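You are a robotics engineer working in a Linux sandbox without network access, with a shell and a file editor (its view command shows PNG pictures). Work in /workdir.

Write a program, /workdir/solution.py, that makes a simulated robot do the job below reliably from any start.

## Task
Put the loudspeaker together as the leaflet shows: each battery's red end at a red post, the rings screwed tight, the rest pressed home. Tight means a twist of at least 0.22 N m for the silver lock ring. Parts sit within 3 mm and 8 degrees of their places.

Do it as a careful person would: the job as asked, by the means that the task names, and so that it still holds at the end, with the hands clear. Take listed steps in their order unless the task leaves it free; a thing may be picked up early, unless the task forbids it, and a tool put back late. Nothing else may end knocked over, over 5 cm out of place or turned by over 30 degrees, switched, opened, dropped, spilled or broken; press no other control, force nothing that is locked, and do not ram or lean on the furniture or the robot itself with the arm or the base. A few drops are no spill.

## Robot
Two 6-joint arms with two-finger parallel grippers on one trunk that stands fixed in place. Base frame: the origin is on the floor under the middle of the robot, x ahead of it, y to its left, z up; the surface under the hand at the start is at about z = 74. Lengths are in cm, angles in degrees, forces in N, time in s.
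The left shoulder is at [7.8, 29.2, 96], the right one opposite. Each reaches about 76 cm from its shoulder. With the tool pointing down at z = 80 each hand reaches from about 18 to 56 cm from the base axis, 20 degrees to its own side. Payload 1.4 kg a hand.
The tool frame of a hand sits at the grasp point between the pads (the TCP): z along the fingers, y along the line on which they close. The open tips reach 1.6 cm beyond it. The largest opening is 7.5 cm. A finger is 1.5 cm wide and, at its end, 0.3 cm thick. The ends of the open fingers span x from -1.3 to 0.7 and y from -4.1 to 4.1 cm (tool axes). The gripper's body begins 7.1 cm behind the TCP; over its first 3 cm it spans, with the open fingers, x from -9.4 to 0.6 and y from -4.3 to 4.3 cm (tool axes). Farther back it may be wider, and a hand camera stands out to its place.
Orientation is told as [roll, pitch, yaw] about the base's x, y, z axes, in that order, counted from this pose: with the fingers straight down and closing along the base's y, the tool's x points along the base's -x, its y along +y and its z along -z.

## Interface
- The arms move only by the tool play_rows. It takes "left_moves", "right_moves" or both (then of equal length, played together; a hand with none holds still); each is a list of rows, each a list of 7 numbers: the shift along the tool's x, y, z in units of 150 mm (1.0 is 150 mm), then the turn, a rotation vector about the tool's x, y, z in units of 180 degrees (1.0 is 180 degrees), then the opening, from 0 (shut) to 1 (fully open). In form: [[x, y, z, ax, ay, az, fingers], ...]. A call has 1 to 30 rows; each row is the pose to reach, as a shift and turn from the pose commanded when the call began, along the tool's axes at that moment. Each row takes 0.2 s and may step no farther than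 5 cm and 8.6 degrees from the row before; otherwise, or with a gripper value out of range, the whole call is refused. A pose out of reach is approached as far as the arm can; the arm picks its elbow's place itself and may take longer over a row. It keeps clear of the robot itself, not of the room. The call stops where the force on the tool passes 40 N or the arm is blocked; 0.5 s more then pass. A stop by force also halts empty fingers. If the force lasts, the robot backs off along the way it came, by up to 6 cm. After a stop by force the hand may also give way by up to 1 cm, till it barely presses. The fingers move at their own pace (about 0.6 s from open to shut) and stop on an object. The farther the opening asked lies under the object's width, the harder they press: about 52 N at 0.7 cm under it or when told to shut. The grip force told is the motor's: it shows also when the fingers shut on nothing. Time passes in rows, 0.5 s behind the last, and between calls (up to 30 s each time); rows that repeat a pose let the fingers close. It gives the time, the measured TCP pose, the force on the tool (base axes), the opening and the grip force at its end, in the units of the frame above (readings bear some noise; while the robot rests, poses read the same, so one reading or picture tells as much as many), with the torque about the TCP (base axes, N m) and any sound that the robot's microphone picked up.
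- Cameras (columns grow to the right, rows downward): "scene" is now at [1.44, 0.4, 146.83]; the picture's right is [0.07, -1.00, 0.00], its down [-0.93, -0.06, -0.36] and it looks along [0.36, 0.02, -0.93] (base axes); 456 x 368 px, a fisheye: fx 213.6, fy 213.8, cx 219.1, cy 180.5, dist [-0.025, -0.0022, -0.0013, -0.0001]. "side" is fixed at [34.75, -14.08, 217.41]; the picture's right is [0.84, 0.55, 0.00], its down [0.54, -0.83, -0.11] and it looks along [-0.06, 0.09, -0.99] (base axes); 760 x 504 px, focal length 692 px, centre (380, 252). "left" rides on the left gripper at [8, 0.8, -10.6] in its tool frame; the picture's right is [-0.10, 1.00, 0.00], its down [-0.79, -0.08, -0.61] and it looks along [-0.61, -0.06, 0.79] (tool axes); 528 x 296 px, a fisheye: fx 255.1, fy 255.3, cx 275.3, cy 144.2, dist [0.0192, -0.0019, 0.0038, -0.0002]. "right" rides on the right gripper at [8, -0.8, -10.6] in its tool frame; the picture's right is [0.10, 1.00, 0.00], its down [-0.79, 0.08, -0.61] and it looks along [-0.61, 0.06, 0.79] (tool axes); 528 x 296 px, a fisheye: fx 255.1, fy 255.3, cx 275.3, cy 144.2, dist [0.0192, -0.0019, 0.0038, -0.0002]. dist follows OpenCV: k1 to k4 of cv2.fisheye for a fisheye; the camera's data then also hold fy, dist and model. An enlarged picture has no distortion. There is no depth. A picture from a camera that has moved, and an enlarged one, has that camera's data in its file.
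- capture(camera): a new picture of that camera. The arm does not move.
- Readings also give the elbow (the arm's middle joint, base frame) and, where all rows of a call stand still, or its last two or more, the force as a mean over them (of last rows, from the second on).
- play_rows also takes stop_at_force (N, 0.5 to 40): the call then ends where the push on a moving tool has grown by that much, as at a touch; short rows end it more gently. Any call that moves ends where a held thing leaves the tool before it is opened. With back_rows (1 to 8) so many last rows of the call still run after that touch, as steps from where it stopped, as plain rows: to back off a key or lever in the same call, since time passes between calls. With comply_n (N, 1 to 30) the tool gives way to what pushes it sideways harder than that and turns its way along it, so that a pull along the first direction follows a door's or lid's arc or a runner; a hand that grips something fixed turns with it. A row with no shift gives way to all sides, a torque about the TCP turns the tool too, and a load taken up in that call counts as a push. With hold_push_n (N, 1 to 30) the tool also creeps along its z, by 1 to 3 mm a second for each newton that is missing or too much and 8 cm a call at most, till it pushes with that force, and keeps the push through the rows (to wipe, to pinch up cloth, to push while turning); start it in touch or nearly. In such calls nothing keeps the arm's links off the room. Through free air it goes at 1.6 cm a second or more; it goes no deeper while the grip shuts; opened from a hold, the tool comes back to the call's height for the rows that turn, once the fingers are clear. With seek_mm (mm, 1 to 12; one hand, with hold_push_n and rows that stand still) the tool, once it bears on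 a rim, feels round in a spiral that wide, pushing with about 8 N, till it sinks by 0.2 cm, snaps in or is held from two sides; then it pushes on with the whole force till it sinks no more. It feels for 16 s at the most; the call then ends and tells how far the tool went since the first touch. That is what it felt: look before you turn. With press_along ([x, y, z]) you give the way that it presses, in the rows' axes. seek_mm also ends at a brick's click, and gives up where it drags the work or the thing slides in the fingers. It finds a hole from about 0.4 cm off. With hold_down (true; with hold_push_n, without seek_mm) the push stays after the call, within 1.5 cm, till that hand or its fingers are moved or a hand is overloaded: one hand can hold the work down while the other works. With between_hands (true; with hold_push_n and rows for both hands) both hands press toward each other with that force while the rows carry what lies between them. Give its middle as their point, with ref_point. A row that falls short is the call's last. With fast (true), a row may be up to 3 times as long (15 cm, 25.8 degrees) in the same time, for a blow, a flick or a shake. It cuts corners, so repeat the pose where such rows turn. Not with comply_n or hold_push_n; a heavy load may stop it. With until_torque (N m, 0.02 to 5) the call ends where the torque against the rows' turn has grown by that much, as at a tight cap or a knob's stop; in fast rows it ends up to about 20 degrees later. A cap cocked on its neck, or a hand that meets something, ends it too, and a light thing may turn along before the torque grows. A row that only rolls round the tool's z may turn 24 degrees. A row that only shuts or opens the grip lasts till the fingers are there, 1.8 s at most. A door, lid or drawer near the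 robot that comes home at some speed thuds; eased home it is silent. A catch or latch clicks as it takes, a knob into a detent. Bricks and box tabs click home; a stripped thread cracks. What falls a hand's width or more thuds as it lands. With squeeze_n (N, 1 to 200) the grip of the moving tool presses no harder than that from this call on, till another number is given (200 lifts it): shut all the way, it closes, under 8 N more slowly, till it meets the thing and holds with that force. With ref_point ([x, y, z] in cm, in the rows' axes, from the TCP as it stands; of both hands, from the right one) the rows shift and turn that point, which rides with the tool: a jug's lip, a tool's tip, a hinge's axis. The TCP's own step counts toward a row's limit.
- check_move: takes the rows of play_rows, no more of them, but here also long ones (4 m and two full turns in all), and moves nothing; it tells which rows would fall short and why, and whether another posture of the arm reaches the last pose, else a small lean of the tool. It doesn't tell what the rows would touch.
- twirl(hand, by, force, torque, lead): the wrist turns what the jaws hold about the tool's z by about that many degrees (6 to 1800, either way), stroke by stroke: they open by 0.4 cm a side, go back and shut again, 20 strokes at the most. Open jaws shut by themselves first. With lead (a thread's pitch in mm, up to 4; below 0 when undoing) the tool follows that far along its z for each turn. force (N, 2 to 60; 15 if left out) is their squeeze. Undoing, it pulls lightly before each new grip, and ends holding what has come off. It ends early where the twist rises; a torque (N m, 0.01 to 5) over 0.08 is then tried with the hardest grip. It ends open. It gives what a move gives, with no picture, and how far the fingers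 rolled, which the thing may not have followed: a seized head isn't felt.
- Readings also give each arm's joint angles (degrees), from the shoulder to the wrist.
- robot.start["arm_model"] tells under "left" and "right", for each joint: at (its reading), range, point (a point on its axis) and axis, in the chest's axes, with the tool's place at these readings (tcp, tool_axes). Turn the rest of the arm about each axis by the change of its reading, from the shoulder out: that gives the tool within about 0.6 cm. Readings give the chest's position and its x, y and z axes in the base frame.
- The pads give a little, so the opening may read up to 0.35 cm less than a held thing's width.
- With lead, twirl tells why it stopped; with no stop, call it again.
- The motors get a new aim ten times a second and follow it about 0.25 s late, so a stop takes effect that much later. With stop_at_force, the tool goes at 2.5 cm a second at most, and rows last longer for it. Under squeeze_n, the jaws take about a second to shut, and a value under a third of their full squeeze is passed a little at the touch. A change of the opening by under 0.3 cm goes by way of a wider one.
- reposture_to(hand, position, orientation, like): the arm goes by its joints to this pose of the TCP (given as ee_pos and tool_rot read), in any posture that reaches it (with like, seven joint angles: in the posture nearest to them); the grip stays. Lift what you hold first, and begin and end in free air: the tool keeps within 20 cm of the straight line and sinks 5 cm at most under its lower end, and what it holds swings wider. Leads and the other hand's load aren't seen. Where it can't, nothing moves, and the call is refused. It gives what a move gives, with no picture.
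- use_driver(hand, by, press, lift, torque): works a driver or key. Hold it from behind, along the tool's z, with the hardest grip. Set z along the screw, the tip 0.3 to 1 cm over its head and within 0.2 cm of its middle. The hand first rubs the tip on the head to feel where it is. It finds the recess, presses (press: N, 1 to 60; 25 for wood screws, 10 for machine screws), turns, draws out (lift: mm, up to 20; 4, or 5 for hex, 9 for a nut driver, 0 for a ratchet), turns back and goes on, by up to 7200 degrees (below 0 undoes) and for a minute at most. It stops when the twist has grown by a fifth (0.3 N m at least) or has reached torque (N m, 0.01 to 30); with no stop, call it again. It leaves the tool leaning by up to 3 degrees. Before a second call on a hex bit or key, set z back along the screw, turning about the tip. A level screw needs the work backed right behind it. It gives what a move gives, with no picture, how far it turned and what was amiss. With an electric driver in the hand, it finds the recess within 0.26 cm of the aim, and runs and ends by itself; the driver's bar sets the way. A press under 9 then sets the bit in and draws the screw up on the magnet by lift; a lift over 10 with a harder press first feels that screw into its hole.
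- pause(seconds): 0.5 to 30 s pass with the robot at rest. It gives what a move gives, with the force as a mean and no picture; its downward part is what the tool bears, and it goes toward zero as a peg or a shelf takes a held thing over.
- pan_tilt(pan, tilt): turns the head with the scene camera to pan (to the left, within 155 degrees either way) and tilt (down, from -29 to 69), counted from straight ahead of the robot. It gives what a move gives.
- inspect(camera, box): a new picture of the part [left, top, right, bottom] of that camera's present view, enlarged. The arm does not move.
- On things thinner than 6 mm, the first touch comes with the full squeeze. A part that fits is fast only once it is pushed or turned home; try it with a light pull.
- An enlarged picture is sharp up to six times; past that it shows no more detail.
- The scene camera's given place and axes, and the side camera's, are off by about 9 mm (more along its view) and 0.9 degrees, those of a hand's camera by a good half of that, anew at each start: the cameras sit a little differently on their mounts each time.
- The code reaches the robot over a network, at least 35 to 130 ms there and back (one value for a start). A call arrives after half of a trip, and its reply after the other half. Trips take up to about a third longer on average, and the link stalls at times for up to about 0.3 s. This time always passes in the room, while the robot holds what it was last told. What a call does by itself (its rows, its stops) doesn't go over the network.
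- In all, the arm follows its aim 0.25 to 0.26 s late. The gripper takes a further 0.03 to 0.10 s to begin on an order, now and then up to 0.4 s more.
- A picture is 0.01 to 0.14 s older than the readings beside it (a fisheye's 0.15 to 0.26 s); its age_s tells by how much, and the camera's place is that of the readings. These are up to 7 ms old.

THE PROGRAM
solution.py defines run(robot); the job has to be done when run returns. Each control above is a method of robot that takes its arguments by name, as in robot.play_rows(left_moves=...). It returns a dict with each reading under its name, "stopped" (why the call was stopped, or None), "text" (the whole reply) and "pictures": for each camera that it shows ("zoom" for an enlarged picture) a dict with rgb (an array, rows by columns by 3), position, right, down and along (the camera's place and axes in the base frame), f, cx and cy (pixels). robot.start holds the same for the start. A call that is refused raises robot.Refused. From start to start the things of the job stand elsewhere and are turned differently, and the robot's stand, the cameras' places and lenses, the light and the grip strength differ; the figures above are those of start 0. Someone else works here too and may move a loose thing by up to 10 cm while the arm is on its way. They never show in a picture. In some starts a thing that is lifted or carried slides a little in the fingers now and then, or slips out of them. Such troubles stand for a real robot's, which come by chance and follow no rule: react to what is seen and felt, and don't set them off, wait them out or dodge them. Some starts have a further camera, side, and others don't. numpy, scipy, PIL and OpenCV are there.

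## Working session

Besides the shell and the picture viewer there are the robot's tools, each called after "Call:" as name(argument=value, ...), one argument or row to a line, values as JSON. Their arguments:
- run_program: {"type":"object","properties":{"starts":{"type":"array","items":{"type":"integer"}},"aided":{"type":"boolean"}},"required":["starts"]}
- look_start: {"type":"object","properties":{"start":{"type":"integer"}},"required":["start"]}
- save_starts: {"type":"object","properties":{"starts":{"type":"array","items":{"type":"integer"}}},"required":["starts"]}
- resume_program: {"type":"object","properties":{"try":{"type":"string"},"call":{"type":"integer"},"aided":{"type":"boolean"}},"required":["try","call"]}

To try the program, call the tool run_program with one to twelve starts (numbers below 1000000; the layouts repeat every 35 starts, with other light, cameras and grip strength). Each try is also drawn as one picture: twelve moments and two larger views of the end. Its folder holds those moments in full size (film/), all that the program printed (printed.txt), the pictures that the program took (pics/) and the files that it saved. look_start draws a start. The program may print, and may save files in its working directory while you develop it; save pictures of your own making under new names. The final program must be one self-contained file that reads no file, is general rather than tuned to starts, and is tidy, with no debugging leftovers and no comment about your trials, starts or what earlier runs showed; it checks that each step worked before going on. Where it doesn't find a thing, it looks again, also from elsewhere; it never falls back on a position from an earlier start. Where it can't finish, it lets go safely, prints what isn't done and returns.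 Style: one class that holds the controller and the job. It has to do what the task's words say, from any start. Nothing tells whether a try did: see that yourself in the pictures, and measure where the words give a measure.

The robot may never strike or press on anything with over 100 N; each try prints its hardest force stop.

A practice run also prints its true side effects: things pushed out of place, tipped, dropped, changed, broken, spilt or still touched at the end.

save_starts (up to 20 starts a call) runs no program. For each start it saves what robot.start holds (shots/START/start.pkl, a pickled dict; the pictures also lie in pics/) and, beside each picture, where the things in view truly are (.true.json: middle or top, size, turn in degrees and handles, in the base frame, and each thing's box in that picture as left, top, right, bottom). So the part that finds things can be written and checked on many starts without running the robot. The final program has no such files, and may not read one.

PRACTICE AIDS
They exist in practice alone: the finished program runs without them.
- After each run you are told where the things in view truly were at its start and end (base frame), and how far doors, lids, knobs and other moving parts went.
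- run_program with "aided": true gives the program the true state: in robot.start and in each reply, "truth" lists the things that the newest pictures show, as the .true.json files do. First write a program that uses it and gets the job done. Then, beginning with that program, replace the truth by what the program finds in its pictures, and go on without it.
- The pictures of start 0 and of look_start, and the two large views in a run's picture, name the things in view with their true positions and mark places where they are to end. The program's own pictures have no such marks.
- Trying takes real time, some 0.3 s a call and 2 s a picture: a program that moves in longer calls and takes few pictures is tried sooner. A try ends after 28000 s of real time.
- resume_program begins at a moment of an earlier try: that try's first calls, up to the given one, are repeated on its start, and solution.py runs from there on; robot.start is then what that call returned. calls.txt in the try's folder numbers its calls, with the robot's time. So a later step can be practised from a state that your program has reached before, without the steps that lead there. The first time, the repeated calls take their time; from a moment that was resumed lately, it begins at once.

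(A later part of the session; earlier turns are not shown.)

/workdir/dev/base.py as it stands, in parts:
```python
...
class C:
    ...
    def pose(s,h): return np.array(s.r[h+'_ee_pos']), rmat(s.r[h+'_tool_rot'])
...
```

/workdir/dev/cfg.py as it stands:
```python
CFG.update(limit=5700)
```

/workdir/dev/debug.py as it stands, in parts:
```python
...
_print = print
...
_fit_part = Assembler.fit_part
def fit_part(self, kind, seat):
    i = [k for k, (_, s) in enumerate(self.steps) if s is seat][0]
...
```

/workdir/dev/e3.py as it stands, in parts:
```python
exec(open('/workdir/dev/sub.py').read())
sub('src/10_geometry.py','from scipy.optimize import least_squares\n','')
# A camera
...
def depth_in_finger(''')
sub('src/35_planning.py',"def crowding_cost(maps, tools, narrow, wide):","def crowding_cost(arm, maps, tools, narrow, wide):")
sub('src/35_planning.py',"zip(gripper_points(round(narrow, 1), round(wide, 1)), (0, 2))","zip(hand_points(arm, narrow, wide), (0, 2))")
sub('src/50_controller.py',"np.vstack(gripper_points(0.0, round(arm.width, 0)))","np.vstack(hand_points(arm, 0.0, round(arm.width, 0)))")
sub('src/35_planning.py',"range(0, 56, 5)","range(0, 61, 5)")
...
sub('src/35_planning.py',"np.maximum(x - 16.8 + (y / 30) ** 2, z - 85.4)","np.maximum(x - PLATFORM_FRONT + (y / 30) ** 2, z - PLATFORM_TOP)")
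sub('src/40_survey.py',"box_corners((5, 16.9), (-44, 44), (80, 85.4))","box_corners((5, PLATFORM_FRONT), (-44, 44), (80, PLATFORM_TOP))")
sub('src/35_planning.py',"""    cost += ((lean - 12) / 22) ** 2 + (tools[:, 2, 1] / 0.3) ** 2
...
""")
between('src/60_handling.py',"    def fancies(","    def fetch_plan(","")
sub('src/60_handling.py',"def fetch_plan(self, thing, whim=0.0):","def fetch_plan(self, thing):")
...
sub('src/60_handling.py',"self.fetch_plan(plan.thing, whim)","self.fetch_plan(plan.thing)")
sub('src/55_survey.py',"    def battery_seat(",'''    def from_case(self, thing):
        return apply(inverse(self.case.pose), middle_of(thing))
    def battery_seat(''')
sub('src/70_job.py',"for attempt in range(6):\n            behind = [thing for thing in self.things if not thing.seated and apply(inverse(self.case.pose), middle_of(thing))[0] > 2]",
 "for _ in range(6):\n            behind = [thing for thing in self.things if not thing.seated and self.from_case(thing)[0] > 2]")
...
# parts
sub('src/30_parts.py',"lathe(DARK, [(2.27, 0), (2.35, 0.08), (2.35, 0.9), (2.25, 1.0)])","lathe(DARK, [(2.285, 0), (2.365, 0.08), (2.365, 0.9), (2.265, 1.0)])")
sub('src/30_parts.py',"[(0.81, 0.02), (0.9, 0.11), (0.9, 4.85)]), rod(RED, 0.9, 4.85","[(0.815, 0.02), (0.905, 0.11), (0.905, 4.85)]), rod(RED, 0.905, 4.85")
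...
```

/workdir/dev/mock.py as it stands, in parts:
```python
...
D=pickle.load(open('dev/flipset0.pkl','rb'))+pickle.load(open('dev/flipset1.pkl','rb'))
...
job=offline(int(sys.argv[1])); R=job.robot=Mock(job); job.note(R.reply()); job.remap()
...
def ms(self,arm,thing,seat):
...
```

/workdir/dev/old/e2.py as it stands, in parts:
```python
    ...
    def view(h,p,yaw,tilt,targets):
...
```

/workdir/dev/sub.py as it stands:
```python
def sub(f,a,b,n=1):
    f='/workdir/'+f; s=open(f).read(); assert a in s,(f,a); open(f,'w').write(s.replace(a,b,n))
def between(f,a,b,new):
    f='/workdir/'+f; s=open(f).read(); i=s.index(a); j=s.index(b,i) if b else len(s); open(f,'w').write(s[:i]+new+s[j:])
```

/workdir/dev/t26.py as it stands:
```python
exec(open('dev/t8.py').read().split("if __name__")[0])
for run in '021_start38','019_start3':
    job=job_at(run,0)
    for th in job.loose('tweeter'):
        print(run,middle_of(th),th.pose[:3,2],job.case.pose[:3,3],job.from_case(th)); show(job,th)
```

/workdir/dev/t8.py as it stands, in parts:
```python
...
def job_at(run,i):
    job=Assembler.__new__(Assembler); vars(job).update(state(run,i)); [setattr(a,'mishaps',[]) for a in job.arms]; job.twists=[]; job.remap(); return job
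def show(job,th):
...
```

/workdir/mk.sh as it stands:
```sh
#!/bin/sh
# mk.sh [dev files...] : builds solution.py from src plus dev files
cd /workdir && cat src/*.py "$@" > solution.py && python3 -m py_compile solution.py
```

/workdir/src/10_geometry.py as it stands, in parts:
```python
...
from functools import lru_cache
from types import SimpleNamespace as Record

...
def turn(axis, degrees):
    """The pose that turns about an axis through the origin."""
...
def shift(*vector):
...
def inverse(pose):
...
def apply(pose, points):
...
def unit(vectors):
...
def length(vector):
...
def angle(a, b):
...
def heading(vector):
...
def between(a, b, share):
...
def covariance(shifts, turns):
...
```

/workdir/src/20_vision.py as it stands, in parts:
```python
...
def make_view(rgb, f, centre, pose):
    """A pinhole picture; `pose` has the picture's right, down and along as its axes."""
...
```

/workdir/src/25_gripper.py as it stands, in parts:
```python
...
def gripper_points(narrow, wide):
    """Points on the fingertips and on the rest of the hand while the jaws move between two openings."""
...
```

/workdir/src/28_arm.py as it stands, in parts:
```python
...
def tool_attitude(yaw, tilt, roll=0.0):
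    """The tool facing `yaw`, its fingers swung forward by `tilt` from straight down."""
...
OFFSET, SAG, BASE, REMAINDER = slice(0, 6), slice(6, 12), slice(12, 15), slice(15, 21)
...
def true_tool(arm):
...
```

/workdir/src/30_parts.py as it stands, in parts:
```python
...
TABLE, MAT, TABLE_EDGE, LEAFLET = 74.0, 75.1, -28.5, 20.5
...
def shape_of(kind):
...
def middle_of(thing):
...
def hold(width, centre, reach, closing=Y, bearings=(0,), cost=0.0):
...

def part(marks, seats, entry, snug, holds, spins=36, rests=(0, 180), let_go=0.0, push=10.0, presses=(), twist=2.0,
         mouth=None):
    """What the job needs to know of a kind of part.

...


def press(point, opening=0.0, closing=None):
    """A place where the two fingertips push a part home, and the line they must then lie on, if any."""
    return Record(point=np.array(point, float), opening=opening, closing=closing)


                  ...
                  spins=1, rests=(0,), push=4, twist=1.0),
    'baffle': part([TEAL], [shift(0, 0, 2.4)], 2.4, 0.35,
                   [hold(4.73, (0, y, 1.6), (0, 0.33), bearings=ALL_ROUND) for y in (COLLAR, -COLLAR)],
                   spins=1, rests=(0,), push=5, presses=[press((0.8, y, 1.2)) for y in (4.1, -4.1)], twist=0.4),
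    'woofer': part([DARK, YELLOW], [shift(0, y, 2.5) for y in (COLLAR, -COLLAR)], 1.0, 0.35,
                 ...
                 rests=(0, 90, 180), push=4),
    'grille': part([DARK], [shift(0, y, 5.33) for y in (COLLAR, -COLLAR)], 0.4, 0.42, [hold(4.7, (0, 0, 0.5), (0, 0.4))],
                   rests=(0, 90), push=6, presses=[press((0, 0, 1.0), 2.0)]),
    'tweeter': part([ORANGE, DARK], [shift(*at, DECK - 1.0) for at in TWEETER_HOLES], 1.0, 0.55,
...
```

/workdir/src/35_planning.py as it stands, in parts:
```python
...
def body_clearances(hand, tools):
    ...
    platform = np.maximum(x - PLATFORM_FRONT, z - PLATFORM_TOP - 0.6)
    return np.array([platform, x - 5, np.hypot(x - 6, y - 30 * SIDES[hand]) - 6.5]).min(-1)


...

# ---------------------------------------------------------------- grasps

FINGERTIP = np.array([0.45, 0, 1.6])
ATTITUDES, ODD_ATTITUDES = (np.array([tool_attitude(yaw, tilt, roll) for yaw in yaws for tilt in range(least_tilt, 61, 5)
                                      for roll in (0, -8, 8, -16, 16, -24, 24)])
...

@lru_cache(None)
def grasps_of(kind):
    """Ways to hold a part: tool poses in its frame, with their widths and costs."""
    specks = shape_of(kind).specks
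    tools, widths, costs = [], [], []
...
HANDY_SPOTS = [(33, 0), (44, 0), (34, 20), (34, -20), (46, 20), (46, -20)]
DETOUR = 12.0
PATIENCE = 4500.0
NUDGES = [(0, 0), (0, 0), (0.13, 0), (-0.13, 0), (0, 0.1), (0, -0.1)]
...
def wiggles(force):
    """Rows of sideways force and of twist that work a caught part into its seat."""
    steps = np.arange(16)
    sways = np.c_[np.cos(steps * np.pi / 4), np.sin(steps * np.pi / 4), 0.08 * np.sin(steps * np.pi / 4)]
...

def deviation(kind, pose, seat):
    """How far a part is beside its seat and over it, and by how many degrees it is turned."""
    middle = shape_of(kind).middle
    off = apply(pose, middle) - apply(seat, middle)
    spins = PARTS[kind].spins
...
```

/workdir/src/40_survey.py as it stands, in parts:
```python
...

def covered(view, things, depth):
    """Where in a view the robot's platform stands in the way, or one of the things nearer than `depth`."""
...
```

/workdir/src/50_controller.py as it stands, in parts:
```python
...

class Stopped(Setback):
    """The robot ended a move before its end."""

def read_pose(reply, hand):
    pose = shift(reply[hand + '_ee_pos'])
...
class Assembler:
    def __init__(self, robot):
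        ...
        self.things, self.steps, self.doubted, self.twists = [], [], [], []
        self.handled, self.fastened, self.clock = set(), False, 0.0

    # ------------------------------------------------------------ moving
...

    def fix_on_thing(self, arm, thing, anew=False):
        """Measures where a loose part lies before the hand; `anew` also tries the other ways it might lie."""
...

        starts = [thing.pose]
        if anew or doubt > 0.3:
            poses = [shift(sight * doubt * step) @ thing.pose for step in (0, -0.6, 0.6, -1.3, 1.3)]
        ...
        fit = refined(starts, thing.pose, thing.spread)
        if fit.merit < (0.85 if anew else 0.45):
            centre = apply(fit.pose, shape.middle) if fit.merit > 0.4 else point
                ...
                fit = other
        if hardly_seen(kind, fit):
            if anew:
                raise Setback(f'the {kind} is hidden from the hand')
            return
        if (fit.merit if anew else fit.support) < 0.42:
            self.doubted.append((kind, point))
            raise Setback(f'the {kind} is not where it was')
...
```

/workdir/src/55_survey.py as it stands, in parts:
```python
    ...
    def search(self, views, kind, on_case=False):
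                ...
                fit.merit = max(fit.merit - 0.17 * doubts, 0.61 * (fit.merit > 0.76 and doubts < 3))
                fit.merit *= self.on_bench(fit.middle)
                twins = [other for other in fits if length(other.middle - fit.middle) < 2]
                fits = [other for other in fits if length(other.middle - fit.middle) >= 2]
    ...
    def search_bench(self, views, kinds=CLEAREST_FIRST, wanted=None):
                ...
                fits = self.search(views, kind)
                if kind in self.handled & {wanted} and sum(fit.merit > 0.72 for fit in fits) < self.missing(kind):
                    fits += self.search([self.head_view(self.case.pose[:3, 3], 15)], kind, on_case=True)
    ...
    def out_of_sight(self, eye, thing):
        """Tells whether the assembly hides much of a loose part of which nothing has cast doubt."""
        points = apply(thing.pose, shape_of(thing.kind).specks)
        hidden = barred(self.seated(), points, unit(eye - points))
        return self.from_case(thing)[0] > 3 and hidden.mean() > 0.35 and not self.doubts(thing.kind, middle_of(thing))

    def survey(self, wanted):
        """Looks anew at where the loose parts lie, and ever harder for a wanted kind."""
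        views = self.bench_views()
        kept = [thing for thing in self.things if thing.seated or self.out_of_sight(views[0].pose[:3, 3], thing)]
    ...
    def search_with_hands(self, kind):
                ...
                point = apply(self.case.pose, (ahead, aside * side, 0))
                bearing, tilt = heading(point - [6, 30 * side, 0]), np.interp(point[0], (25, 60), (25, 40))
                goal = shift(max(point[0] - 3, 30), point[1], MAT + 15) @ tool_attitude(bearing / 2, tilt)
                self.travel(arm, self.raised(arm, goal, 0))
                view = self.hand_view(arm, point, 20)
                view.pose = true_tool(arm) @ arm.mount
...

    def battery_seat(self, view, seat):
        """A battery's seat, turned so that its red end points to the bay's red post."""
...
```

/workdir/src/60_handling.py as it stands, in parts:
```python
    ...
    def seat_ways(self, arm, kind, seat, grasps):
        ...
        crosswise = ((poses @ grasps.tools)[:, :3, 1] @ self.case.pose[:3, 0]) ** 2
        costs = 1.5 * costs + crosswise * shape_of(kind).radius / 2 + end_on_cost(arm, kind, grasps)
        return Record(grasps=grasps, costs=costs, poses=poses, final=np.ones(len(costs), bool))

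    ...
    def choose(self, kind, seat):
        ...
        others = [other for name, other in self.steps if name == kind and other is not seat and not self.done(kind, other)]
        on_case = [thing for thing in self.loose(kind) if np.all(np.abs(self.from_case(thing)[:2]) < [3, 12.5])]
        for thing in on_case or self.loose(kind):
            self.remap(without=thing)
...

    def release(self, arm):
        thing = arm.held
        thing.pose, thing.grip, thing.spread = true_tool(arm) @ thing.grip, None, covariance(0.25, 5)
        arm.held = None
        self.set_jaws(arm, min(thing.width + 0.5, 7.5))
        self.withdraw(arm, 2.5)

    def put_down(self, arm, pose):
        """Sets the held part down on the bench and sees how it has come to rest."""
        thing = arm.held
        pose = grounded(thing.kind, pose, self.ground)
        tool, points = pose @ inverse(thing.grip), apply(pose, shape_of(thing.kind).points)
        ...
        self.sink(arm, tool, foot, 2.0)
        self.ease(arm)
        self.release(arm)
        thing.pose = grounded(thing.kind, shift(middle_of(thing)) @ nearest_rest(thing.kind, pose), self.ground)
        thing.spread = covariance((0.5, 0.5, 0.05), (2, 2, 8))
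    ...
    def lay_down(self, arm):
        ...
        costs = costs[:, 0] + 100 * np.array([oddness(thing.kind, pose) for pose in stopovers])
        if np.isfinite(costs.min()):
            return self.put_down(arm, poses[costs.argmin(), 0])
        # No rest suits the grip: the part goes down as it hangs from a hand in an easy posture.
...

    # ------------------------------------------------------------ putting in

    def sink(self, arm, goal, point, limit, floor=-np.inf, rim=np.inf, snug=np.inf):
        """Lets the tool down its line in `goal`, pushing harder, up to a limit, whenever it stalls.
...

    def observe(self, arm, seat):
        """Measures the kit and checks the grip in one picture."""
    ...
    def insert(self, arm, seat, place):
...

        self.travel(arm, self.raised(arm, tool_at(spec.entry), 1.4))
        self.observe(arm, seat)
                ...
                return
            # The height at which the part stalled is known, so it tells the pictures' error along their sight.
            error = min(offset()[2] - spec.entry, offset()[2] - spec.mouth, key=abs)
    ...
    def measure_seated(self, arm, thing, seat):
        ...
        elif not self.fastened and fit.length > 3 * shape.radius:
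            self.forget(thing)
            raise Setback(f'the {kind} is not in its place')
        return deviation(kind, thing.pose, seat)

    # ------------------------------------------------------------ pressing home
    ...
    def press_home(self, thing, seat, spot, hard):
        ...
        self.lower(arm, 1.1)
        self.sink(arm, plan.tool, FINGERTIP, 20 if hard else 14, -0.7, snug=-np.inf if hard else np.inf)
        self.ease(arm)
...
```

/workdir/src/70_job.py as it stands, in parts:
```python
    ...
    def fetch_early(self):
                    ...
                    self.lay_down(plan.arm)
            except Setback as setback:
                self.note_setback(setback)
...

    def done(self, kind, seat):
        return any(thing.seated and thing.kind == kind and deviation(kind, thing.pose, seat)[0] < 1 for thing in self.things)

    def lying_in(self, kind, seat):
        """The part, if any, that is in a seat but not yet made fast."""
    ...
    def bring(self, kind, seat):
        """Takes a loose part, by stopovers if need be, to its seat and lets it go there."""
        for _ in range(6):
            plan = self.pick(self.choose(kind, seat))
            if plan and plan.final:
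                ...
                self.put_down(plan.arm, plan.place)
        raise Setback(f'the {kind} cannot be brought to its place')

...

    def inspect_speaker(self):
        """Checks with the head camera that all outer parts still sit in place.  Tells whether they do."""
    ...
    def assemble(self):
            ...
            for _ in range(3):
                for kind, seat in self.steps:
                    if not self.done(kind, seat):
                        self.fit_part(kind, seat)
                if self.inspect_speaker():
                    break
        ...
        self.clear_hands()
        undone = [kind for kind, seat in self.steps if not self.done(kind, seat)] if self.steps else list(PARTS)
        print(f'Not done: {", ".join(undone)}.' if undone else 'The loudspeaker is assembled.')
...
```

```bash
cd /workdir && python3 - <<'E'
exec(open('dev/sub.py').read())
P='src/35_planning.py'; H='src/60_handling.py'; C='src/50_controller.py'; S='src/55_survey.py'; J='src/70_job.py'; K='src/30_parts.py'
sub(P,"SIDES[hand]) - 6.5]","SIDES[hand]) - 7]")
between(P,"ATTITUDES, ODD_ATTITUDES =","\n\n@lru_cache(None)\ndef grasps_of",'''ROLLS = 0, -8, 8, -16, 16, -24, 24
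ATTITUDES = np.array([tool_attitude(*angles) for angles in product(range(-120, 121, 10), range(0, 61, 5), ROLLS)])
ODD_ATTITUDES = np.array([tool_attitude(*angles) for angles in product(range(-180, 180, 10), range(-40, 41, 5), ROLLS)]
                         + [tool_attitude(yaw, tilt) @ turn(Z, spin) for yaw, tilt, spin
                            in product(range(-72, 73, 6), range(44, 60, 3), range(-48, 49, 8))])
''')
sub('src/10_geometry.py',"from types","from itertools import product\nfrom types")
sub(P,'''

# ---------------------------------------------------------------- grasps
''','''

def lip_cost(kind, grasps):
    """What counts against grasps so deep that the fingertips land on the rim of the part's recess."""
    tips = gripper_points(4.7, 4.7)[0]
    lowest = (grasps.tools[:, 2, :3] @ tips.T).min(1) + grasps.tools[:, 2, 3]
    return np.interp(PARTS[kind].lip - lowest, (0, 0.12, 0.3), (0, 4, 12))


# ---------------------------------------------------------------- grasps
''')
between(P,"    steps = np.arange(16)","\n\n\ndef deviation",'''    steps = np.arange(24)
    sways = np.c_[np.cos(steps * np.pi / 4), np.sin(steps * np.pi / 4), 0.08 * np.sin(steps * np.pi / 4)]
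    return [*(force * sways * np.minimum((steps + 5) / 21, 1)[:, None]), (0, 0, 0), (0, 0, 0)]''')
# parts
between(K,"def part(marks","\n\n\ndef press(",'''def part(marks, seats, entry, snug, holds, spins=36, **traits):
    """What the job needs to know of a kind of part.

    `marks` are its telling colours, `rests` the tilts at which it can lie and `spins` its symmetry.
    Heights over the seat: at `entry` it first meets the kit, at `mouth` (if that is lower) its own
    hole or blade, under `snug` it is well in, and from `let_go` it may be released and pushed home at
    its `presses`.  The fingers should leave its lowest `lip` free.  It is lined up within `twist`
    degrees and set in with up to `push` newtons, but hardly any on top of something `frail`.
    Once in, it is less than `play` beside its seat and tilted by less than `slant`.
    """
    usual = dict(rests=(0, 180), mouth=entry, let_go=0.0, presses=(), lip=-9.0, twist=2.0, push=10.0, frail=False,
                 play=0.45, slant=15.0)
    return Record(marks=marks, seats=seats, entry=entry, snug=snug, holds=holds, **{**usual, **traits},
                  spins=np.array([turn(Z, 360 * k / spins) for k in range(spins)]))''')
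sub(K,"2.4)], 2.4, 0.35,","2.4)], 2.4, 0.27,")
sub(K,"for y in (4.1, -4.1)], twist=0.4),","for y in (4.1, -4.1)], twist=0.4,\n                   frail=True, play=0.22, slant=3),")
sub(K,"""0.4, 0.42, [hold(4.7, (0, 0, 0.5), (0, 0.4))],
                   rests=(0, 90), push=6, presses=[press((0, 0, 1.0), 2.0)]),""","""0.4, 0.3, [hold(4.7, (0, 0, 0.55), (0, 0.4))],
                   rests=(0, 90), push=5, presses=[press((0, 0, 1.0), 2.0)], lip=0.44, play=0.16),""")
# controller
sub(C,'''class Stopped(Setback):''','''class Misplaced(Setback):
    """A part has just been seen out of its seat."""


class Stopped(Setback):''')
sub(C,"        self.handled, self.fastened, self.clock = set(), False, 0.0\n","        self.handled, self.fastened, self.touched, self.clock = set(), False, False, 0.0\n")
sub(C,"def fix_on_thing(self, arm, thing, anew=False):","def fix_on_thing(self, arm, thing, anew=False, least=0.42):")
sub(C,'''        starts = [thing.pose]
        if anew or doubt > 0.3:''','''        starts, glimpse = [thing.pose], not anew and hidden_share(thing, others, view.pose[:3, 3]) > 0.5
        if anew or (doubt > 0.3 and not glimpse):''')
sub(C,"        if fit.merit < (0.85 if anew else 0.45):","        if fit.merit < (0.85 if anew else 0.45) and not glimpse:")
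sub(C,"        if hardly_seen(kind, fit):\n            if anew:","        if hardly_seen(kind, fit) or (glimpse and fit.support < 0.55):\n            if anew:")
sub(C,"fit.support) < 0.42:\n            self.doubted","fit.support) < least:\n            self.doubted")
sub('src/40_survey.py','''def covered(view''','''def hidden_share(thing, others, eye):
    points = apply(thing.pose, shape_of(thing.kind).specks)
    return barred(others, points, unit(eye - points)).mean()


def covered(view''')
between(S,"        points = apply(thing.pose, shape_of(thing.kind).specks)\n        hidden = barred","\n\n    def survey",'''        return (self.from_case(thing)[0] > 3 and hidden_share(thing, self.seated(), eye) > 0.35
                and not self.doubts(thing.kind, middle_of(thing)))''')
sub(S,"                fit.merit *= self.on_bench(fit.middle)\n","""                fit.merit *= self.on_bench(fit.middle) and not self.done(kind, fit.pose, 1.6)
""")
sub(S,"if kind in self.handled & {wanted} and sum(fit.merit > 0.72 for fit in fits) < self.missing(kind):","if kind in self.handled & {wanted}:")
between(S,"                bearing, tilt = heading(","                view = self.hand_view(arm, point, 20)",'''                bearing, tilt = heading(point - [6, 30 * side, 0]), np.interp(point[0], (27, 45, 60), (0, 28, 40))
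                place = max(point[0] - 3, 27 + arm.errors[BASE][0]), point[1], MAT + 15
                with suppress(Stopped):
                    self.travel(arm, self.raised(arm, shift(place) @ tool_attitude(bearing / 2, tilt), 0))
''')
sub(S,'''    def battery_seat(''','''    def on_case(self, kind):
        return [thing for thing in self.loose(kind) if np.all(np.abs(self.from_case(thing)[:2]) < [3, 12.5])]

    def battery_seat(''')
sub(H,"""        on_case = [thing for thing in self.loose(kind) if np.all(np.abs(self.from_case(thing)[:2]) < [3, 12.5])]
        for thing in on_case or""","        for thing in self.on_case(kind) or")
sub(H,"/ 2 + end_on_cost(arm, kind, grasps)\n","/ 2 + end_on_cost(arm, kind, grasps) + lip_cost(kind, grasps)\n")
between(H,"    def release(self","    def put_down",'''    def release(self, arm):
        """Opens the jaws as wide as there is room for, and takes the hand away."""
        thing, tool = arm.held, true_tool(arm)
        thing.pose, thing.grip, thing.spread = tool @ thing.grip, None, covariance(0.25, 5)
        arm.held, above = None, (shift(0, 0, 0.35) @ tool)[None]
        roomy = [opening for opening in thing.width + np.array([0.9, 1.4])
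                 if np.isfinite(crowding_cost(arm, self.maps, above, thing.width, opening + 0.5)[0])]
        self.set_jaws(arm, min(max(roomy, default=thing.width + 0.5), 7.5))
        self.withdraw(arm, 2.5)

''')
between(H,"        if np.isfinite(costs.min()):\n            return self.put_down","    # ------------------------------------------------------------ putting in",'''        if costs.min() < 32:
            return self.put_down(arm, poses[costs.argmin(), 0])
        # No rest suits the grip: the part goes down as near to one as the hand can hold it.
        spots = np.unique(np.array([apply(pose, shape.middle)[:2] for pose in stopovers]).round(1), axis=0)
        poses = np.vstack([shift(*spot, MAT) @ ATTITUDES @ shift(-apply(thing.grip, shape.middle)) @ thing.grip for spot in spots])
        poses[:, 2, 3] += 0.5 - gaps(self.ground, poses, shape.specks)
        tools, tilts = poses @ inverse(thing.grip), np.degrees(np.arccos(poses[:, 2, 2].clip(-1, 1)))
        costs = np.min([np.abs(tilts - rest) / 3 + 160 * oddness(thing.kind, turn(X, rest)) for rest in PARTS[thing.kind].rests], 0)
        costs += np.minimum(stance_cost(arm, self.maps, tools, thing.width, 0.8), 40 + posture_cost(arm, tools))
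        self.put_down(arm, poses[costs.argmin()])

''')
between(H,"    def sink(self","    def observe(",'''    def sink(self, arm, goal, point, limit, floor=-np.inf, rim=np.inf, snug=np.inf, frail=False):
        """Lets the tool down its line in `goal`, pushing harder, up to a limit, whenever it stalls.

        It ends at a snap, at the height `floor`, or early at a stall over the height `rim`, where it
        pushes hardly at all on something frail.  Stalled over `snug`, it wiggles.  Gives the height reached.
        """
        height, force = (apply(true_tool(arm), point) - apply(goal, point))[2], 0.0
        with suppress(Stopped):
            for _ in range(24):
                if self.fastened or force > limit or height < floor + 0.08:
                    break
                before, height = height, self.bear(arm, goal, point, force, min(0.4, max(height - floor, 0.1)))
                if before - height < 0.1 and not self.fastened:
                    caught = force >= 2 or (frail and height > rim)
                    if caught and height > snug:
                        sways = wiggles(1 + force / 3 if force else 0.8)
                        before, height = height, self.bear(arm, goal, point, max(force - 1, 0.7), 0.1, sways)
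                    if caught and height > rim:
                        break
                    if before - height < 0.15:
                        force += 2 + force // 4
                if before - height > 0.6:
                    force = min(force, 2)
        return height

''')
between(H,"        self.travel(arm, self.raised(arm, tool_at(spec.entry), 1.4))","            # The height at which the part stalled",'''        def sunk(slack):
            """Works the part down, and tells by sound or sight whether it is in."""
            height = self.sink(arm, tool_at(0), apply(thing.grip, foot), spec.push, lift or -np.inf, rim, spec.snug, spec.frail)
            self.ease(arm, 1.5 * self.fastened)
            if self.fastened:
                return True
            self.observe(arm, seat)
            return (min(offset()[2], height + 0.15) < max(spec.snug, lift + 0.15) + slack
                    and length(offset()[:2]) < spec.play + slack / 2
                    and deviation(thing.kind, true_tool(arm) @ thing.grip, seat)[2] < spec.slant)

        rim, jams = max(spec.mouth - (0.55 if spec.frail else 0.25), 0.5), 0
        self.travel(arm, self.raised(arm, tool_at(spec.entry), 1.4))
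        self.observe(arm, seat)
        for ahead, across in NUDGES:
            sight = unit(target - (true_tool(arm) @ arm.mount)[:3, 3])
            aside += ahead * unit(sight * [1, 1, 0]) + across * unit(np.cross(Z, sight))
            if not (lined_up() or lined_up()):
                raise Setback(f'the {thing.kind} cannot be lined up')
            self.touched = True
            self.lower(arm, offset()[2] - aside[2] - spec.mouth + min(0.45, spec.mouth - lift))
            for slack in 0, 0.05, 0.1:
                if sunk(slack):
                    return
                if offset()[2] > rim or length(offset()[:2]) > 0.7:
                    break
            jams += spec.frail and offset()[2] < rim
            if jams > 1:
                break
''')
sub(H,'''            self.forget(thing)
            raise Setback(f'the {kind} is not in its place')
        return deviation(kind, thing.pose, seat)
''','''            self.look_nearby(arm, thing)
        return deviation(kind, thing.pose, seat)

    def look_nearby(self, arm, thing):
        """Finds a part near the seat that it has left, or else forgets it."""
        thing.spread = covariance((0.7, 0.7, 0.4), 10)
        try:
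            self.fix_on_thing(arm, thing, anew=True, least=0.55)
        except Setback:
            self.forget(thing)
            self.doubted = []
            raise
''')
between(H,"        self.sink(arm, plan.tool, FINGERTIP, 20 if hard","        self.ease(arm)\n        self.withdraw(arm, 2.5)\n        return arm",'''        limit = 20 if hard else 14
        if thing.kind in FLAT_KINDS and angle(thing.pose[:3, 2], Z) > 5:
            # One edge rests on the rim of the recess: the part has to slide downhill before it bears a push.
            downhill, limit = unit(thing.pose[:3, 2] * [1, 1, 0]), 7
            self.bear(arm, plan.tool, FINGERTIP, 3, 0.2, np.outer((0, 0, 0.8, 1.6, 2.4, 2.4, 2.4, 1.2, 0, 0), downhill))
        self.sink(arm, plan.tool, FINGERTIP, limit, -0.7, snug=-np.inf if hard else np.inf)
''')
# job
between(J,"    def done(self","    def lying_in",'''    def done(self, kind, seat, reach=1.0):
        return any(thing.kind == kind and deviation(kind, thing.pose, seat)[0] < reach for thing in self.seated())

''')
between(J,"        for _ in range(6):\n            plan = self.pick","        raise Setback(f'the {kind} cannot be brought",'''        for trip in range(6):
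            plan = self.pick(self.choose(kind, seat))
            if not plan:
                continue
            too_deep = trip < 2 and lip_cost(kind, self.present_grasp(plan.arm))[0] > 11
            if plan.place is None or (plan.final and too_deep):
                self.lay_down(plan.arm)
            elif plan.final:
                self.insert(plan.arm, seat, plan.place)
                self.release(plan.arm)
                return plan.thing, plan.arm
            else:
                self.put_down(plan.arm, plan.place)
''')
sub(J,"            raise Setback(f'the {kind} is not in its place')","            raise Misplaced(f'the {kind} is not in its place')")
between(J,"    def fit_part(self","    def inspect_speaker",'''    def reopen_steps(self, kind, seat):
        """Marks for a new check the parts that only rest under a seat in which a try failed.  Tells whether there are any."""
        beneath = [thing for thing in self.seated() if thing.kind == RESTING_UNDER.get(kind)
                   and length((thing.pose - seat)[:2, 3]) < 1]
        for thing in beneath:
            thing.seated, thing.spread = False, covariance(0.25, 5)
        return bool(beneath)

    def fit_part(self, kind, seat):
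        """One step of the leaflet.  After each setback it looks anew and tries again, or goes back to an earlier step."""
        tries_in_seat, in_sight = 0, bool(self.loose(kind))
        self.doubted, self.twists, self.fastened, self.touched = [], [], False, False
        for attempt in range(14):
            if self.clock > PATIENCE:
                break
            try:
                if attempt or not in_sight:
                    self.clear_hands()
                if not in_sight and not self.lying_in(kind, seat):
                    self.survey(kind)
                if self.touched and self.loose(kind) and not self.on_case(kind) and self.reopen_steps(kind, seat):
                    return
                thing, arm = self.lying_in(kind, seat), None
                tries_in_seat += bool(thing)
                if not thing or (tries_in_seat % 2 == 0 and kind != 'ring' and not self.fastened):
                    thing, arm = self.bring(kind, seat)
                return self.secure(thing, seat, arm, insist=tries_in_seat < 4)
            except (Setback, ValueError) as setback:
                self.note_setback(setback)
                in_sight = isinstance(setback, Misplaced)
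        raise Setback(f'giving up on the {kind}')

    def open_steps(self):
        return [(kind, seat) for kind, seat in self.steps if not self.done(kind, seat)]

    def work_through(self):
        """Takes the leaflet's open steps in their order."""
        for _ in range(len(self.steps) + 10):
            if not self.open_steps():
                return
            kind, seat = self.open_steps()[0]
            self.fit_part(kind, seat)
            if self.done(kind, seat) and self.touched:
                for arm in self.arms:
                    arm.mishaps = []
        raise Setback('too many steps had to be done again')

''')
sub(J,'''                for kind, seat in self.steps:
                    if not self.done(kind, seat):
                        self.fit_part(kind, seat)
''','''                self.work_through()
''')
sub(J,"[kind for kind, seat in self.steps if not self.done(kind, seat)] if","[kind for kind, _ in self.open_steps()] if")
sub(P,"DETOUR = 12.0\n","RESTING_UNDER = {'baffle': 'board', 'ring': 'woofer'}\nDETOUR = 12.0\n")
E
./mk.sh dev/debug.py dev/cfg.py; export OMP_NUM_THREADS=1 OPENBLAS_NUM_THREADS=1; cat dev/mock.py; sed -i 's/; job.twists=\[\]/; job.twists=[]; job.touched=False/' dev/t8.py; python3 dev/t22.py | head -8; python3 dev/t26.py
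```

```text
"""Smoke test: ideal kinematic robot, recorded picture for every look."""
exec(open('dev/inhand.py').read())
import traceback
D=pickle.load(open('dev/flipset0.pkl','rb'))+pickle.load(open('dev/flipset1.pkl','rb'))
for d in D: d[3].image=d[3].image.astype(np.float32)
if 'flip' in sys.argv:
    n=collections=0; bad=[]
    for run,c,tt,v,pose,sup in D:
        if sup>.6:
            a,b=bumper_reversed(v,pose),bumper_reversed(v,turned_over('bumper',pose))
            if a==b or (tt in('0','180') and a!=(tt=='180')): bad.append((run[1:],c,tt,round(sup,2),bool(a),bool(b)))
    print(len(D),bad); sys.exit()
class Mock:
    class Refused(Exception): pass
    def __init__(s,job): s.job=job; s.pose={a.name:a.command for a in job.arms}; s.w={a.name:7.5 for a in job.arms}; s.t=0; s.heard=None; s.grip=0; s.n=0
    def reply(s):
        r=dict(t=s.t,stopped=None,text='',heard=s.heard); s.heard=None
        for h,p in s.pose.items():
            j=solve_joints(h,p); sd=SIDES[h]
            r[h+'_ee_pos']=p[:3,3]; r[h+'_tool_rot']=Rotation.from_matrix((p@TOOL_DOWN)[:3,:3]).as_euler('xyz',degrees=True); r[h+'_width']=s.w[h]
            r[h+'_joint angles']=[-sd*j[0],j[1],0,j[2]+90,j[3]+90,sd*j[4]+90,sd*j[5]]
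        return r
    def play_rows(s,**k):
        h='left' if 'left_moves' in k else 'right'; rows=np.array(k[h+'_moves']); assert len(rows)<=30 and np.isfinite(rows).all()
        st=np.diff(np.vstack([np.zeros(7),rows]),axis=0); assert np.linalg.norm(st[:,:3],axis=1).max()*15<=5 and np.linalg.norm(st[:,3:6],axis=1).max()*180<=8.61
        s.pose[h]=s.pose[h]@twist(rows[-1,:6]*ROW_UNITS); s.w[h]=max(rows[-1,6]*7.5,s.grip); s.t+=.2*len(rows)+.5; s.n+=1
        return s.reply()
    def reposture_to(s,**k): return s.reply()
    def inspect(s,**k):
        v=D[s.n%len(D)][3]; p=v.pose
        return {'pictures':{'zoom':dict(rgb=v.image,f=v.f,cx=v.centre[0],cy=v.centre[1],position=p[:3,3],right=p[:3,0],down=p[:3,1],along=p[:3,2])}}
job=offline(int(sys.argv[1])); R=job.robot=Mock(job); job.note(R.reply()); job.remap()
for name in 'fix_on_thing','fix_in_hand','observe','locate_hand':
    def wrapper(self,*a,_f=getattr(Assembler,name),_n=name,**k):
        arm=a[0]; keep=arm.errors.copy(),arm.doubt.copy(),[(t,t.pose,t.grip,t.spread) for t in self.things]
        if _n not in seen or len(seen)<40:
            seen.append(_n)
            try: _f(self,*a,**k)
            except Setback: pass
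        arm.errors,arm.doubt=keep[:2]; self.doubted=[]
        for t,p,g,s in keep[2]: t.pose,t.grip,t.spread=p,g,s
    setattr(Assembler,name,wrapper)
seen=[]
_p=Assembler.pinch
def pinch(self,arm,w,rough): R.grip=w; return _p(self,arm,w,rough)
Assembler.pinch=pinch
_r=Assembler.release
def release(self,arm): R.grip=0; _r(self,arm)
Assembler.release=release
_m=Assembler.measure_seated
def ms(self,arm,thing,seat):
    things=self.things
    try: _m(self,arm,thing,seat)
    except Setback: pass
    self.things=things; thing.pose=seat; return 0,0,0
Assembler.measure_seated=ms
_b=Assembler.bear
def bear(self,arm,goal,point,force,*a):
    h=_b(self,arm,goal,point,min(force,.01),*a[:1]); R.heard="snap" if h<.1 and "s" in sys.argv else None; return max(h,.1)
Assembler.bear=bear
Assembler.survey=lambda s,k: None
Assembler.screw_tight=lambda s,r,seat: (setattr(s,'fastened',True),s.arms[0])[1]
for kind,seat in job.steps:
    t=time.time()
    try:
        job.fastened=False; th,arm=job.bring(kind,seat); job.secure(th,seat,arm,False); print(kind,R.n,round(R.t),round(time.time()-t))
    except Setback as e:
        print(kind,'setback',e); job.clear_hands()
tip 0.46 grasp 3.6 seat 8.3
tip 0.31 grasp 2.3 seat 12.9
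tip 0.16 grasp 1.6 seat 20.2
tip -0.04 grasp 1.1 seat inf
tip -0.34 grasp 1.0 seat inf
tip -0.74 grasp 1.0 seat inf
36 [600 settle  [0.09 0.04 -0.04 -0.01 -0.34 -0.1] change  [-0.11 0.02 -0.2 -0.33 -0.23 0.26] tilt 1
36 [645 settle  [-0.04 0.04 -0.02 0.04 -0.34 -0.] change  [-0.2 -0.01 -0.11 0.63 0.52 -3.42] tilt 24
021_start38 [ 39.14 -10.09  74.95] [-0. -0.  1.] [62.98 -0.7  75.1 ] [-23.75  -9.59  -0.15]
  left 0.6 lean 18 roll 0 yaw -20 rough 3000 0.5 base [-2.33 -1.33 -0.13] e3 -0.2
  right 0.6 lean 12 roll 0 yaw 20 rough 3000 0.5 base [-0.49 -1.1  -0.02] e3 -0.1
021_start38 [73.69 27.2  74.95] [0.01 0.   1.  ] [62.98 -0.7  75.1 ] [10.48 27.99 -0.15]
  left inf lean 1 roll -0 yaw 0 rough 2475 16.4 base [-2.33 -1.33 -0.13] e3 -0.2
  right inf lean 1 roll -0 yaw 0 rough 0 inf base [-0.49 -1.1  -0.02] e3 -0.1
019_start3 [ 37.85 -10.72  74.96] [ 0.01 -0.    1.  ] [61.64 -1.38 75.1 ] [-23.68  -9.6   -0.14]
  left 0.7 lean 17 roll -0 yaw -20 rough 3000 0.6 base [-2.62 -0.19 -0.24] e3 -0.6
  right 0.6 lean 11 roll -0 yaw -10 rough 3000 0.6 base [-1.73 -1.44 -0.04] e3 -0.1
019_start3 [72.48 26.56 74.96] [0.01 0.01 1.  ] [61.64 -1.38 75.1 ] [10.54 28.05 -0.14]
  left 8.7 lean 54 roll -0 yaw 11 rough 3000 9.5 base [-2.62 -0.19 -0.24] e3 -0.6
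  right inf lean 0 roll -0 yaw 1 rough 0 inf base [-1.73 -1.44 -0.04] e3 -0.1
```

```bash
cd /workdir && tail -qn1 runs/021_*/log.txt; python3 - <<'E'
exec(open('dev/sub.py').read())
J='src/70_job.py'; C='src/50_controller.py'
s=open(J).read()
s=s.replace("except (Setback, ValueError) as setback","except TROUBLES as setback").replace("except Setback as setback","except TROUBLES as setback")
open(J,'w').write(s)
sub(C,'''def read_pose(''','''TROUBLES = Setback, ValueError  # the latter comes from a fit or a plan that has nothing to work on


def read_pose(''')
between('dev/mock.py',"for kind,seat in job.steps:\n    t=time",None,'''job.touched=False; job.clock=0; PATIENCE=1e9
_fp=Assembler.fit_part if 0 else _fit_part
def fp(self,kind,seat):
    t=time.time(); _fp(self,kind,seat); _print(kind,R.n,round(R.t),round(time.time()-t),flush=True)
Assembler.fit_part=fp
_ns=Assembler.note_setback
def ns(self,e):
    _print('  setback',repr(e)); _ns(self,e)
    if isinstance(e,ValueError): traceback.print_exc()
Assembler.note_setback=ns
once=set()
_i=Assembler.insert
def ins(self,arm,seat,place):
    _i(self,arm,seat,place)
    if arm.held.kind in ('baffle','ring') and arm.held.kind not in once:
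        once.add(arm.held.kind); self.fastened=False; self.withdraw(arm,3); raise Setback('test')
Assembler.insert=ins
def ms2(self,arm,thing,seat):
    ms(self,arm,thing,seat)
    if thing.kind=='grille' and 'g' not in once:
        once.add('g'); self.fastened=False; thing.pose=tilted('grille',shift(.3,0,.3)@seat,Y,-10); return .3,.3,10
    if thing.kind=='tweeter' and 't' not in once:
        once.add('t'); self.fastened=False; thing.pose=shift(1,0,1)@seat; return 1,1,0
    return 0,0,0
Assembler.measure_seated=ms2
_sw=Assembler.stopover_ways
def sw(self,arm,thing,st,g):
    a,b,c=_sw(self,arm,thing,st,g); return a,b+(99 if len(g.tools)==1 and thing.kind=='ring' else 0),c
Assembler.stopover_ways=sw
job.work_through()
''')
E
./mk.sh dev/debug.py dev/cfg.py; export OMP_NUM_THREADS=1 OPENBLAS_NUM_THREADS=1; head -20 dev/off.py; timeout 550 python3 dev/mock.py 2 s
```

```text
[1413 2510s] END real 5660 cpu 484
[1416 2296s] END real 5702 cpu 311
[1305 2301s] END real 5704 cpu 565
[766 1785s] END real 4256 cpu 716
[824 1597s] END real 3839 cpu 355
[914 2072s] END real 5078 cpu 875
[892 1588s] END real 3840 cpu 274
[897 1698s] END real 4094 cpu 322
[267 900s] END real 2539 cpu 996
[941 1604s] END real 3977 cpu 295
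[937 1772s] END real 4034 cpu 373
[1127 2038s] END real 4737 cpu 400
import pickle,json,time,sys,glob
for f in sorted(glob.glob('/workdir/src/[1-8]*.py')):
    pass
exec(compile(''.join(open(f).read() for f in sorted(glob.glob('/workdir/src/*.py'))),'solution.py','exec'))
np.set_printoptions(precision=2,suppress=True,linewidth=170)
sys.path.insert(0,'/workdir')
from tile import tile
def from_truth(t,K):
    kind=t['name'].split()[-1]; s=shape_of(kind); c=np.array(t['centre'])
    if kind=='battery': R=turn(Z,t['yaw'])@turn(Y,90)
    elif kind in('board','baffle'): R=turn(Z,t['yaw']+90)
    else:
        R=turn(Z,t['yaw']+90*(kind=='bumper')); d=c-K; out=np.array([np.sign(d[0]+7),0,0]) if abs(d[0]+7)-14.5>abs(d[1])-30 else np.array([0,np.sign(d[1]),0])
        R=R@turn(X,t['tilt']) if kind=='bumper' and t['tilt']>60 else turn(np.cross(Z,out),t['tilt'])@R
    return new_thing(kind,shift(c)@R@shift(-s.middle),covariance(.3,3))
def attitude(T): return f'lean {np.degrees(np.arcsin(-T[2, 0])):.0f} roll {np.degrees(np.arcsin(T[2, 1])):.0f} yaw {wrap(heading(T[:3, 1]) - 90):.0f}'
def truths(s):
    th={}
    for f in glob.glob(f'/workdir/shots/{s}/pics/*.true.json'):
        for t in json.load(open(f))['things']: th[(t['name'],tuple(t['centre']))]=tTraceback (most recent call last):
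  File "/workdir/dev/mock.py", line 4, in <module>
    D=pickle.load(open('dev/flipset0.pkl','rb'))+pickle.load(open('dev/flipset1.pkl','rb'))
                  ~~~~^^^^^^^^^^^^^^^^^^^^^^^^^
FileNotFoundError: [Errno 2] No such file or directory: 'dev/flipset0.pkl'
```

```bash
cd /workdir && python3 - <<'E'
exec(open('dev/sub.py').read())
between('dev/mock.py',"D=pickle.load","class Mock",'''D=[(0,0,0,make_view(cv2.imread(f)[...,::-1].astype(np.float32),900,(264,264),np.eye(4))) for f in sorted(glob.glob('runs/021_start40/f1?0.jpg'))]
''')
sub('dev/mock.py',"v=D[s.n%len(D)][3]; p=v.pose","v=D[s.n%len(D)][3]; a=[a for a in s.job.arms if a.name==k['camera']][0]; p=s.pose[a.name]@a.mount")
E
export OMP_NUM_THREADS=1 OPENBLAS_NUM_THREADS=1; timeout 560 python3 dev/mock.py 2 s; ls shots/2/pics | head -3
```

```text
000_left.json
000_left.png
000_left.true.jsonTraceback (most recent call last):
  File "/workdir/dev/mock.py", line 56, in <module>
    _fp=Assembler.fit_part if 0 else _fit_part
                                     ^^^^^^^^^
NameError: name '_fit_part' is not defined
```

```bash
cd /workdir && sed -i 's/^_fp=Assembler.fit_part if 0 else _fit_part/_fp=Assembler.fit_part; _print=print/' dev/mock.py; export OMP_NUM_THREADS=1 OPENBLAS_NUM_THREADS=1; (timeout 560 python3 dev/mock.py 2 s > /tmp/a.txt 2>&1 & timeout 560 python3 dev/mock.py 0 s > /tmp/b.txt 2>&1; wait); paste /tmp/a.txt /tmp/b.txt | cut -c1-200
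```

```text
  setback Setback('the battery has not snapped in')	  setback Setback('the battery has not snapped in')
Setback: the battery has not snapped in.	Setback: the battery has not snapped in.
  setback Setback('the battery has not snapped in')	  setback Setback('the battery has not snapped in')
Setback: the battery has not snapped in.	Setback: the battery has not snapped in.
battery 92 161 36	battery 85 142 37
  setback Setback('the battery has not snapped in')	  setback Setback('the battery has not snapped in')
Setback: the battery has not snapped in.	Setback: the battery has not snapped in.
  setback Setback('the battery has not snapped in')	  setback Setback('the battery has not snapped in')
Setback: the battery has not snapped in.	Setback: the battery has not snapped in.
battery 188 329 29	  setback Setback('the battery has not snapped in')
board 213 372 1	Setback: the battery has not snapped in.
  setback Setback('test')	  setback Setback('the battery has not snapped in')
Setback: test.	Setback: the battery has not snapped in.
baffle 259 443 2	The battery sits in its place, but it was not heard to snap in.
board 260 447 0	battery 235 389 10
baffle 297 503 1	board 259 426 1
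woofer 318 538 2	  setback Setback('test')
woofer 345 588 1	Setback: test.
  setback Setback('test')	baffle 303 491 2
Setback: test.	board 304 497 1
ring 384 652 2	baffle 341 554 1
woofer 385 656 1	woofer 366 595 2
ring 412 698 2	woofer 404 652 1
ring 441 744 1	  setback Setback('test')
grille 473 799 2	Setback: test.
grille 497 839 1	ring 440 714 3
  setback Misplaced('the tweeter is not in its place')	woofer 441 720 1
Setback: the tweeter is not in its place.	ring 465 758 2
  setback Setback('the tweeter has not snapped in')	ring 493 805 1
Setback: the tweeter has not snapped in.	grille 525 861 2
  setback Setback('the tweeter has not snapped in')	grille 549 902 1
Setback: the tweeter has not snapped in.	  setback Misplaced('the tweeter is not in its place')
  setback Setback('the tweeter has not snapped in')	Setback: the tweeter is not in its place.
Setback: the tweeter has not snapped in.	  setback Setback('the tweeter has not snapped in')
  setback Setback('the tweeter has not snapped in')	Setback: the tweeter has not snapped in.
Setback: the tweeter has not snapped in.	  setback Setback('the tweeter has not snapped in')
The tweeter sits in its place, but it was not heard to snap in.	Setback: the tweeter has not snapped in.
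tweeter 697 1181 11	  setback Setback('the tweeter has not snapped in')
  setback Setback('the tweeter has not snapped in')	Setback: the tweeter has not snapped in.
Setback: the tweeter has not snapped in.	  setback Setback('the tweeter has not snapped in')
  setback Setback('the tweeter has not snapped in')	Setback: the tweeter has not snapped in.
Setback: the tweeter has not snapped in.	tweeter 723 1202 13
  setback Setback('the tweeter has not snapped in')	  setback Setback('the tweeter has not snapped in')
Setback: the tweeter has not snapped in.	Setback: the tweeter has not snapped in.
  setback Setback('the tweeter has not snapped in')	  setback Setback('the tweeter has not snapped in')
Setback: the tweeter has not snapped in.	Setback: the tweeter has not snapped in.
The tweeter sits in its place, but it was not heard to snap in.	tweeter 833 1401 8
tweeter 858 1464 9	  setback Setback('the tube has not snapped in')
  setback Setback('the tube has not snapped in')	Setback: the tube has not snapped in.
Setback: the tube has not snapped in.	  setback Setback('the tube has not snapped in')
  setback Setback('the tube has not snapped in')	Setback: the tube has not snapped in.
Setback: the tube has not snapped in.	  setback Setback('the tube has not snapped in')
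  setback Setback('the tube has not snapped in')	Setback: the tube has not snapped in.
Setback: the tube has not snapped in.	  setback Setback('the tube has not snapped in')
  setback Setback('the tube has not snapped in')	Setback: the tube has not snapped in.
Setback: the tube has not snapped in.	The tube sits in its place, but it was not heard to snap in.
The tube sits in its place, but it was not heard to snap in.	tube 1024 1693 11
tube 1007 1707 7	knob 1055 1740 2
knob 1037 1756 1	bumper 1083 1779 2
bumper 1072 1812 1	bumper 1115 1833 1
bumper 1107 1867 1	
```

```bash
cd /workdir && cp -r src dev/old/src_023 && echo "CFG.update(limit=6300)" > dev/cfg.py && ./mk.sh dev/debug.py dev/cfg.py && python3 -m pyflakes solution.py 2>/dev/null | head; grep -n "body_clearance(" solution.py
```

```text
(no output)
```

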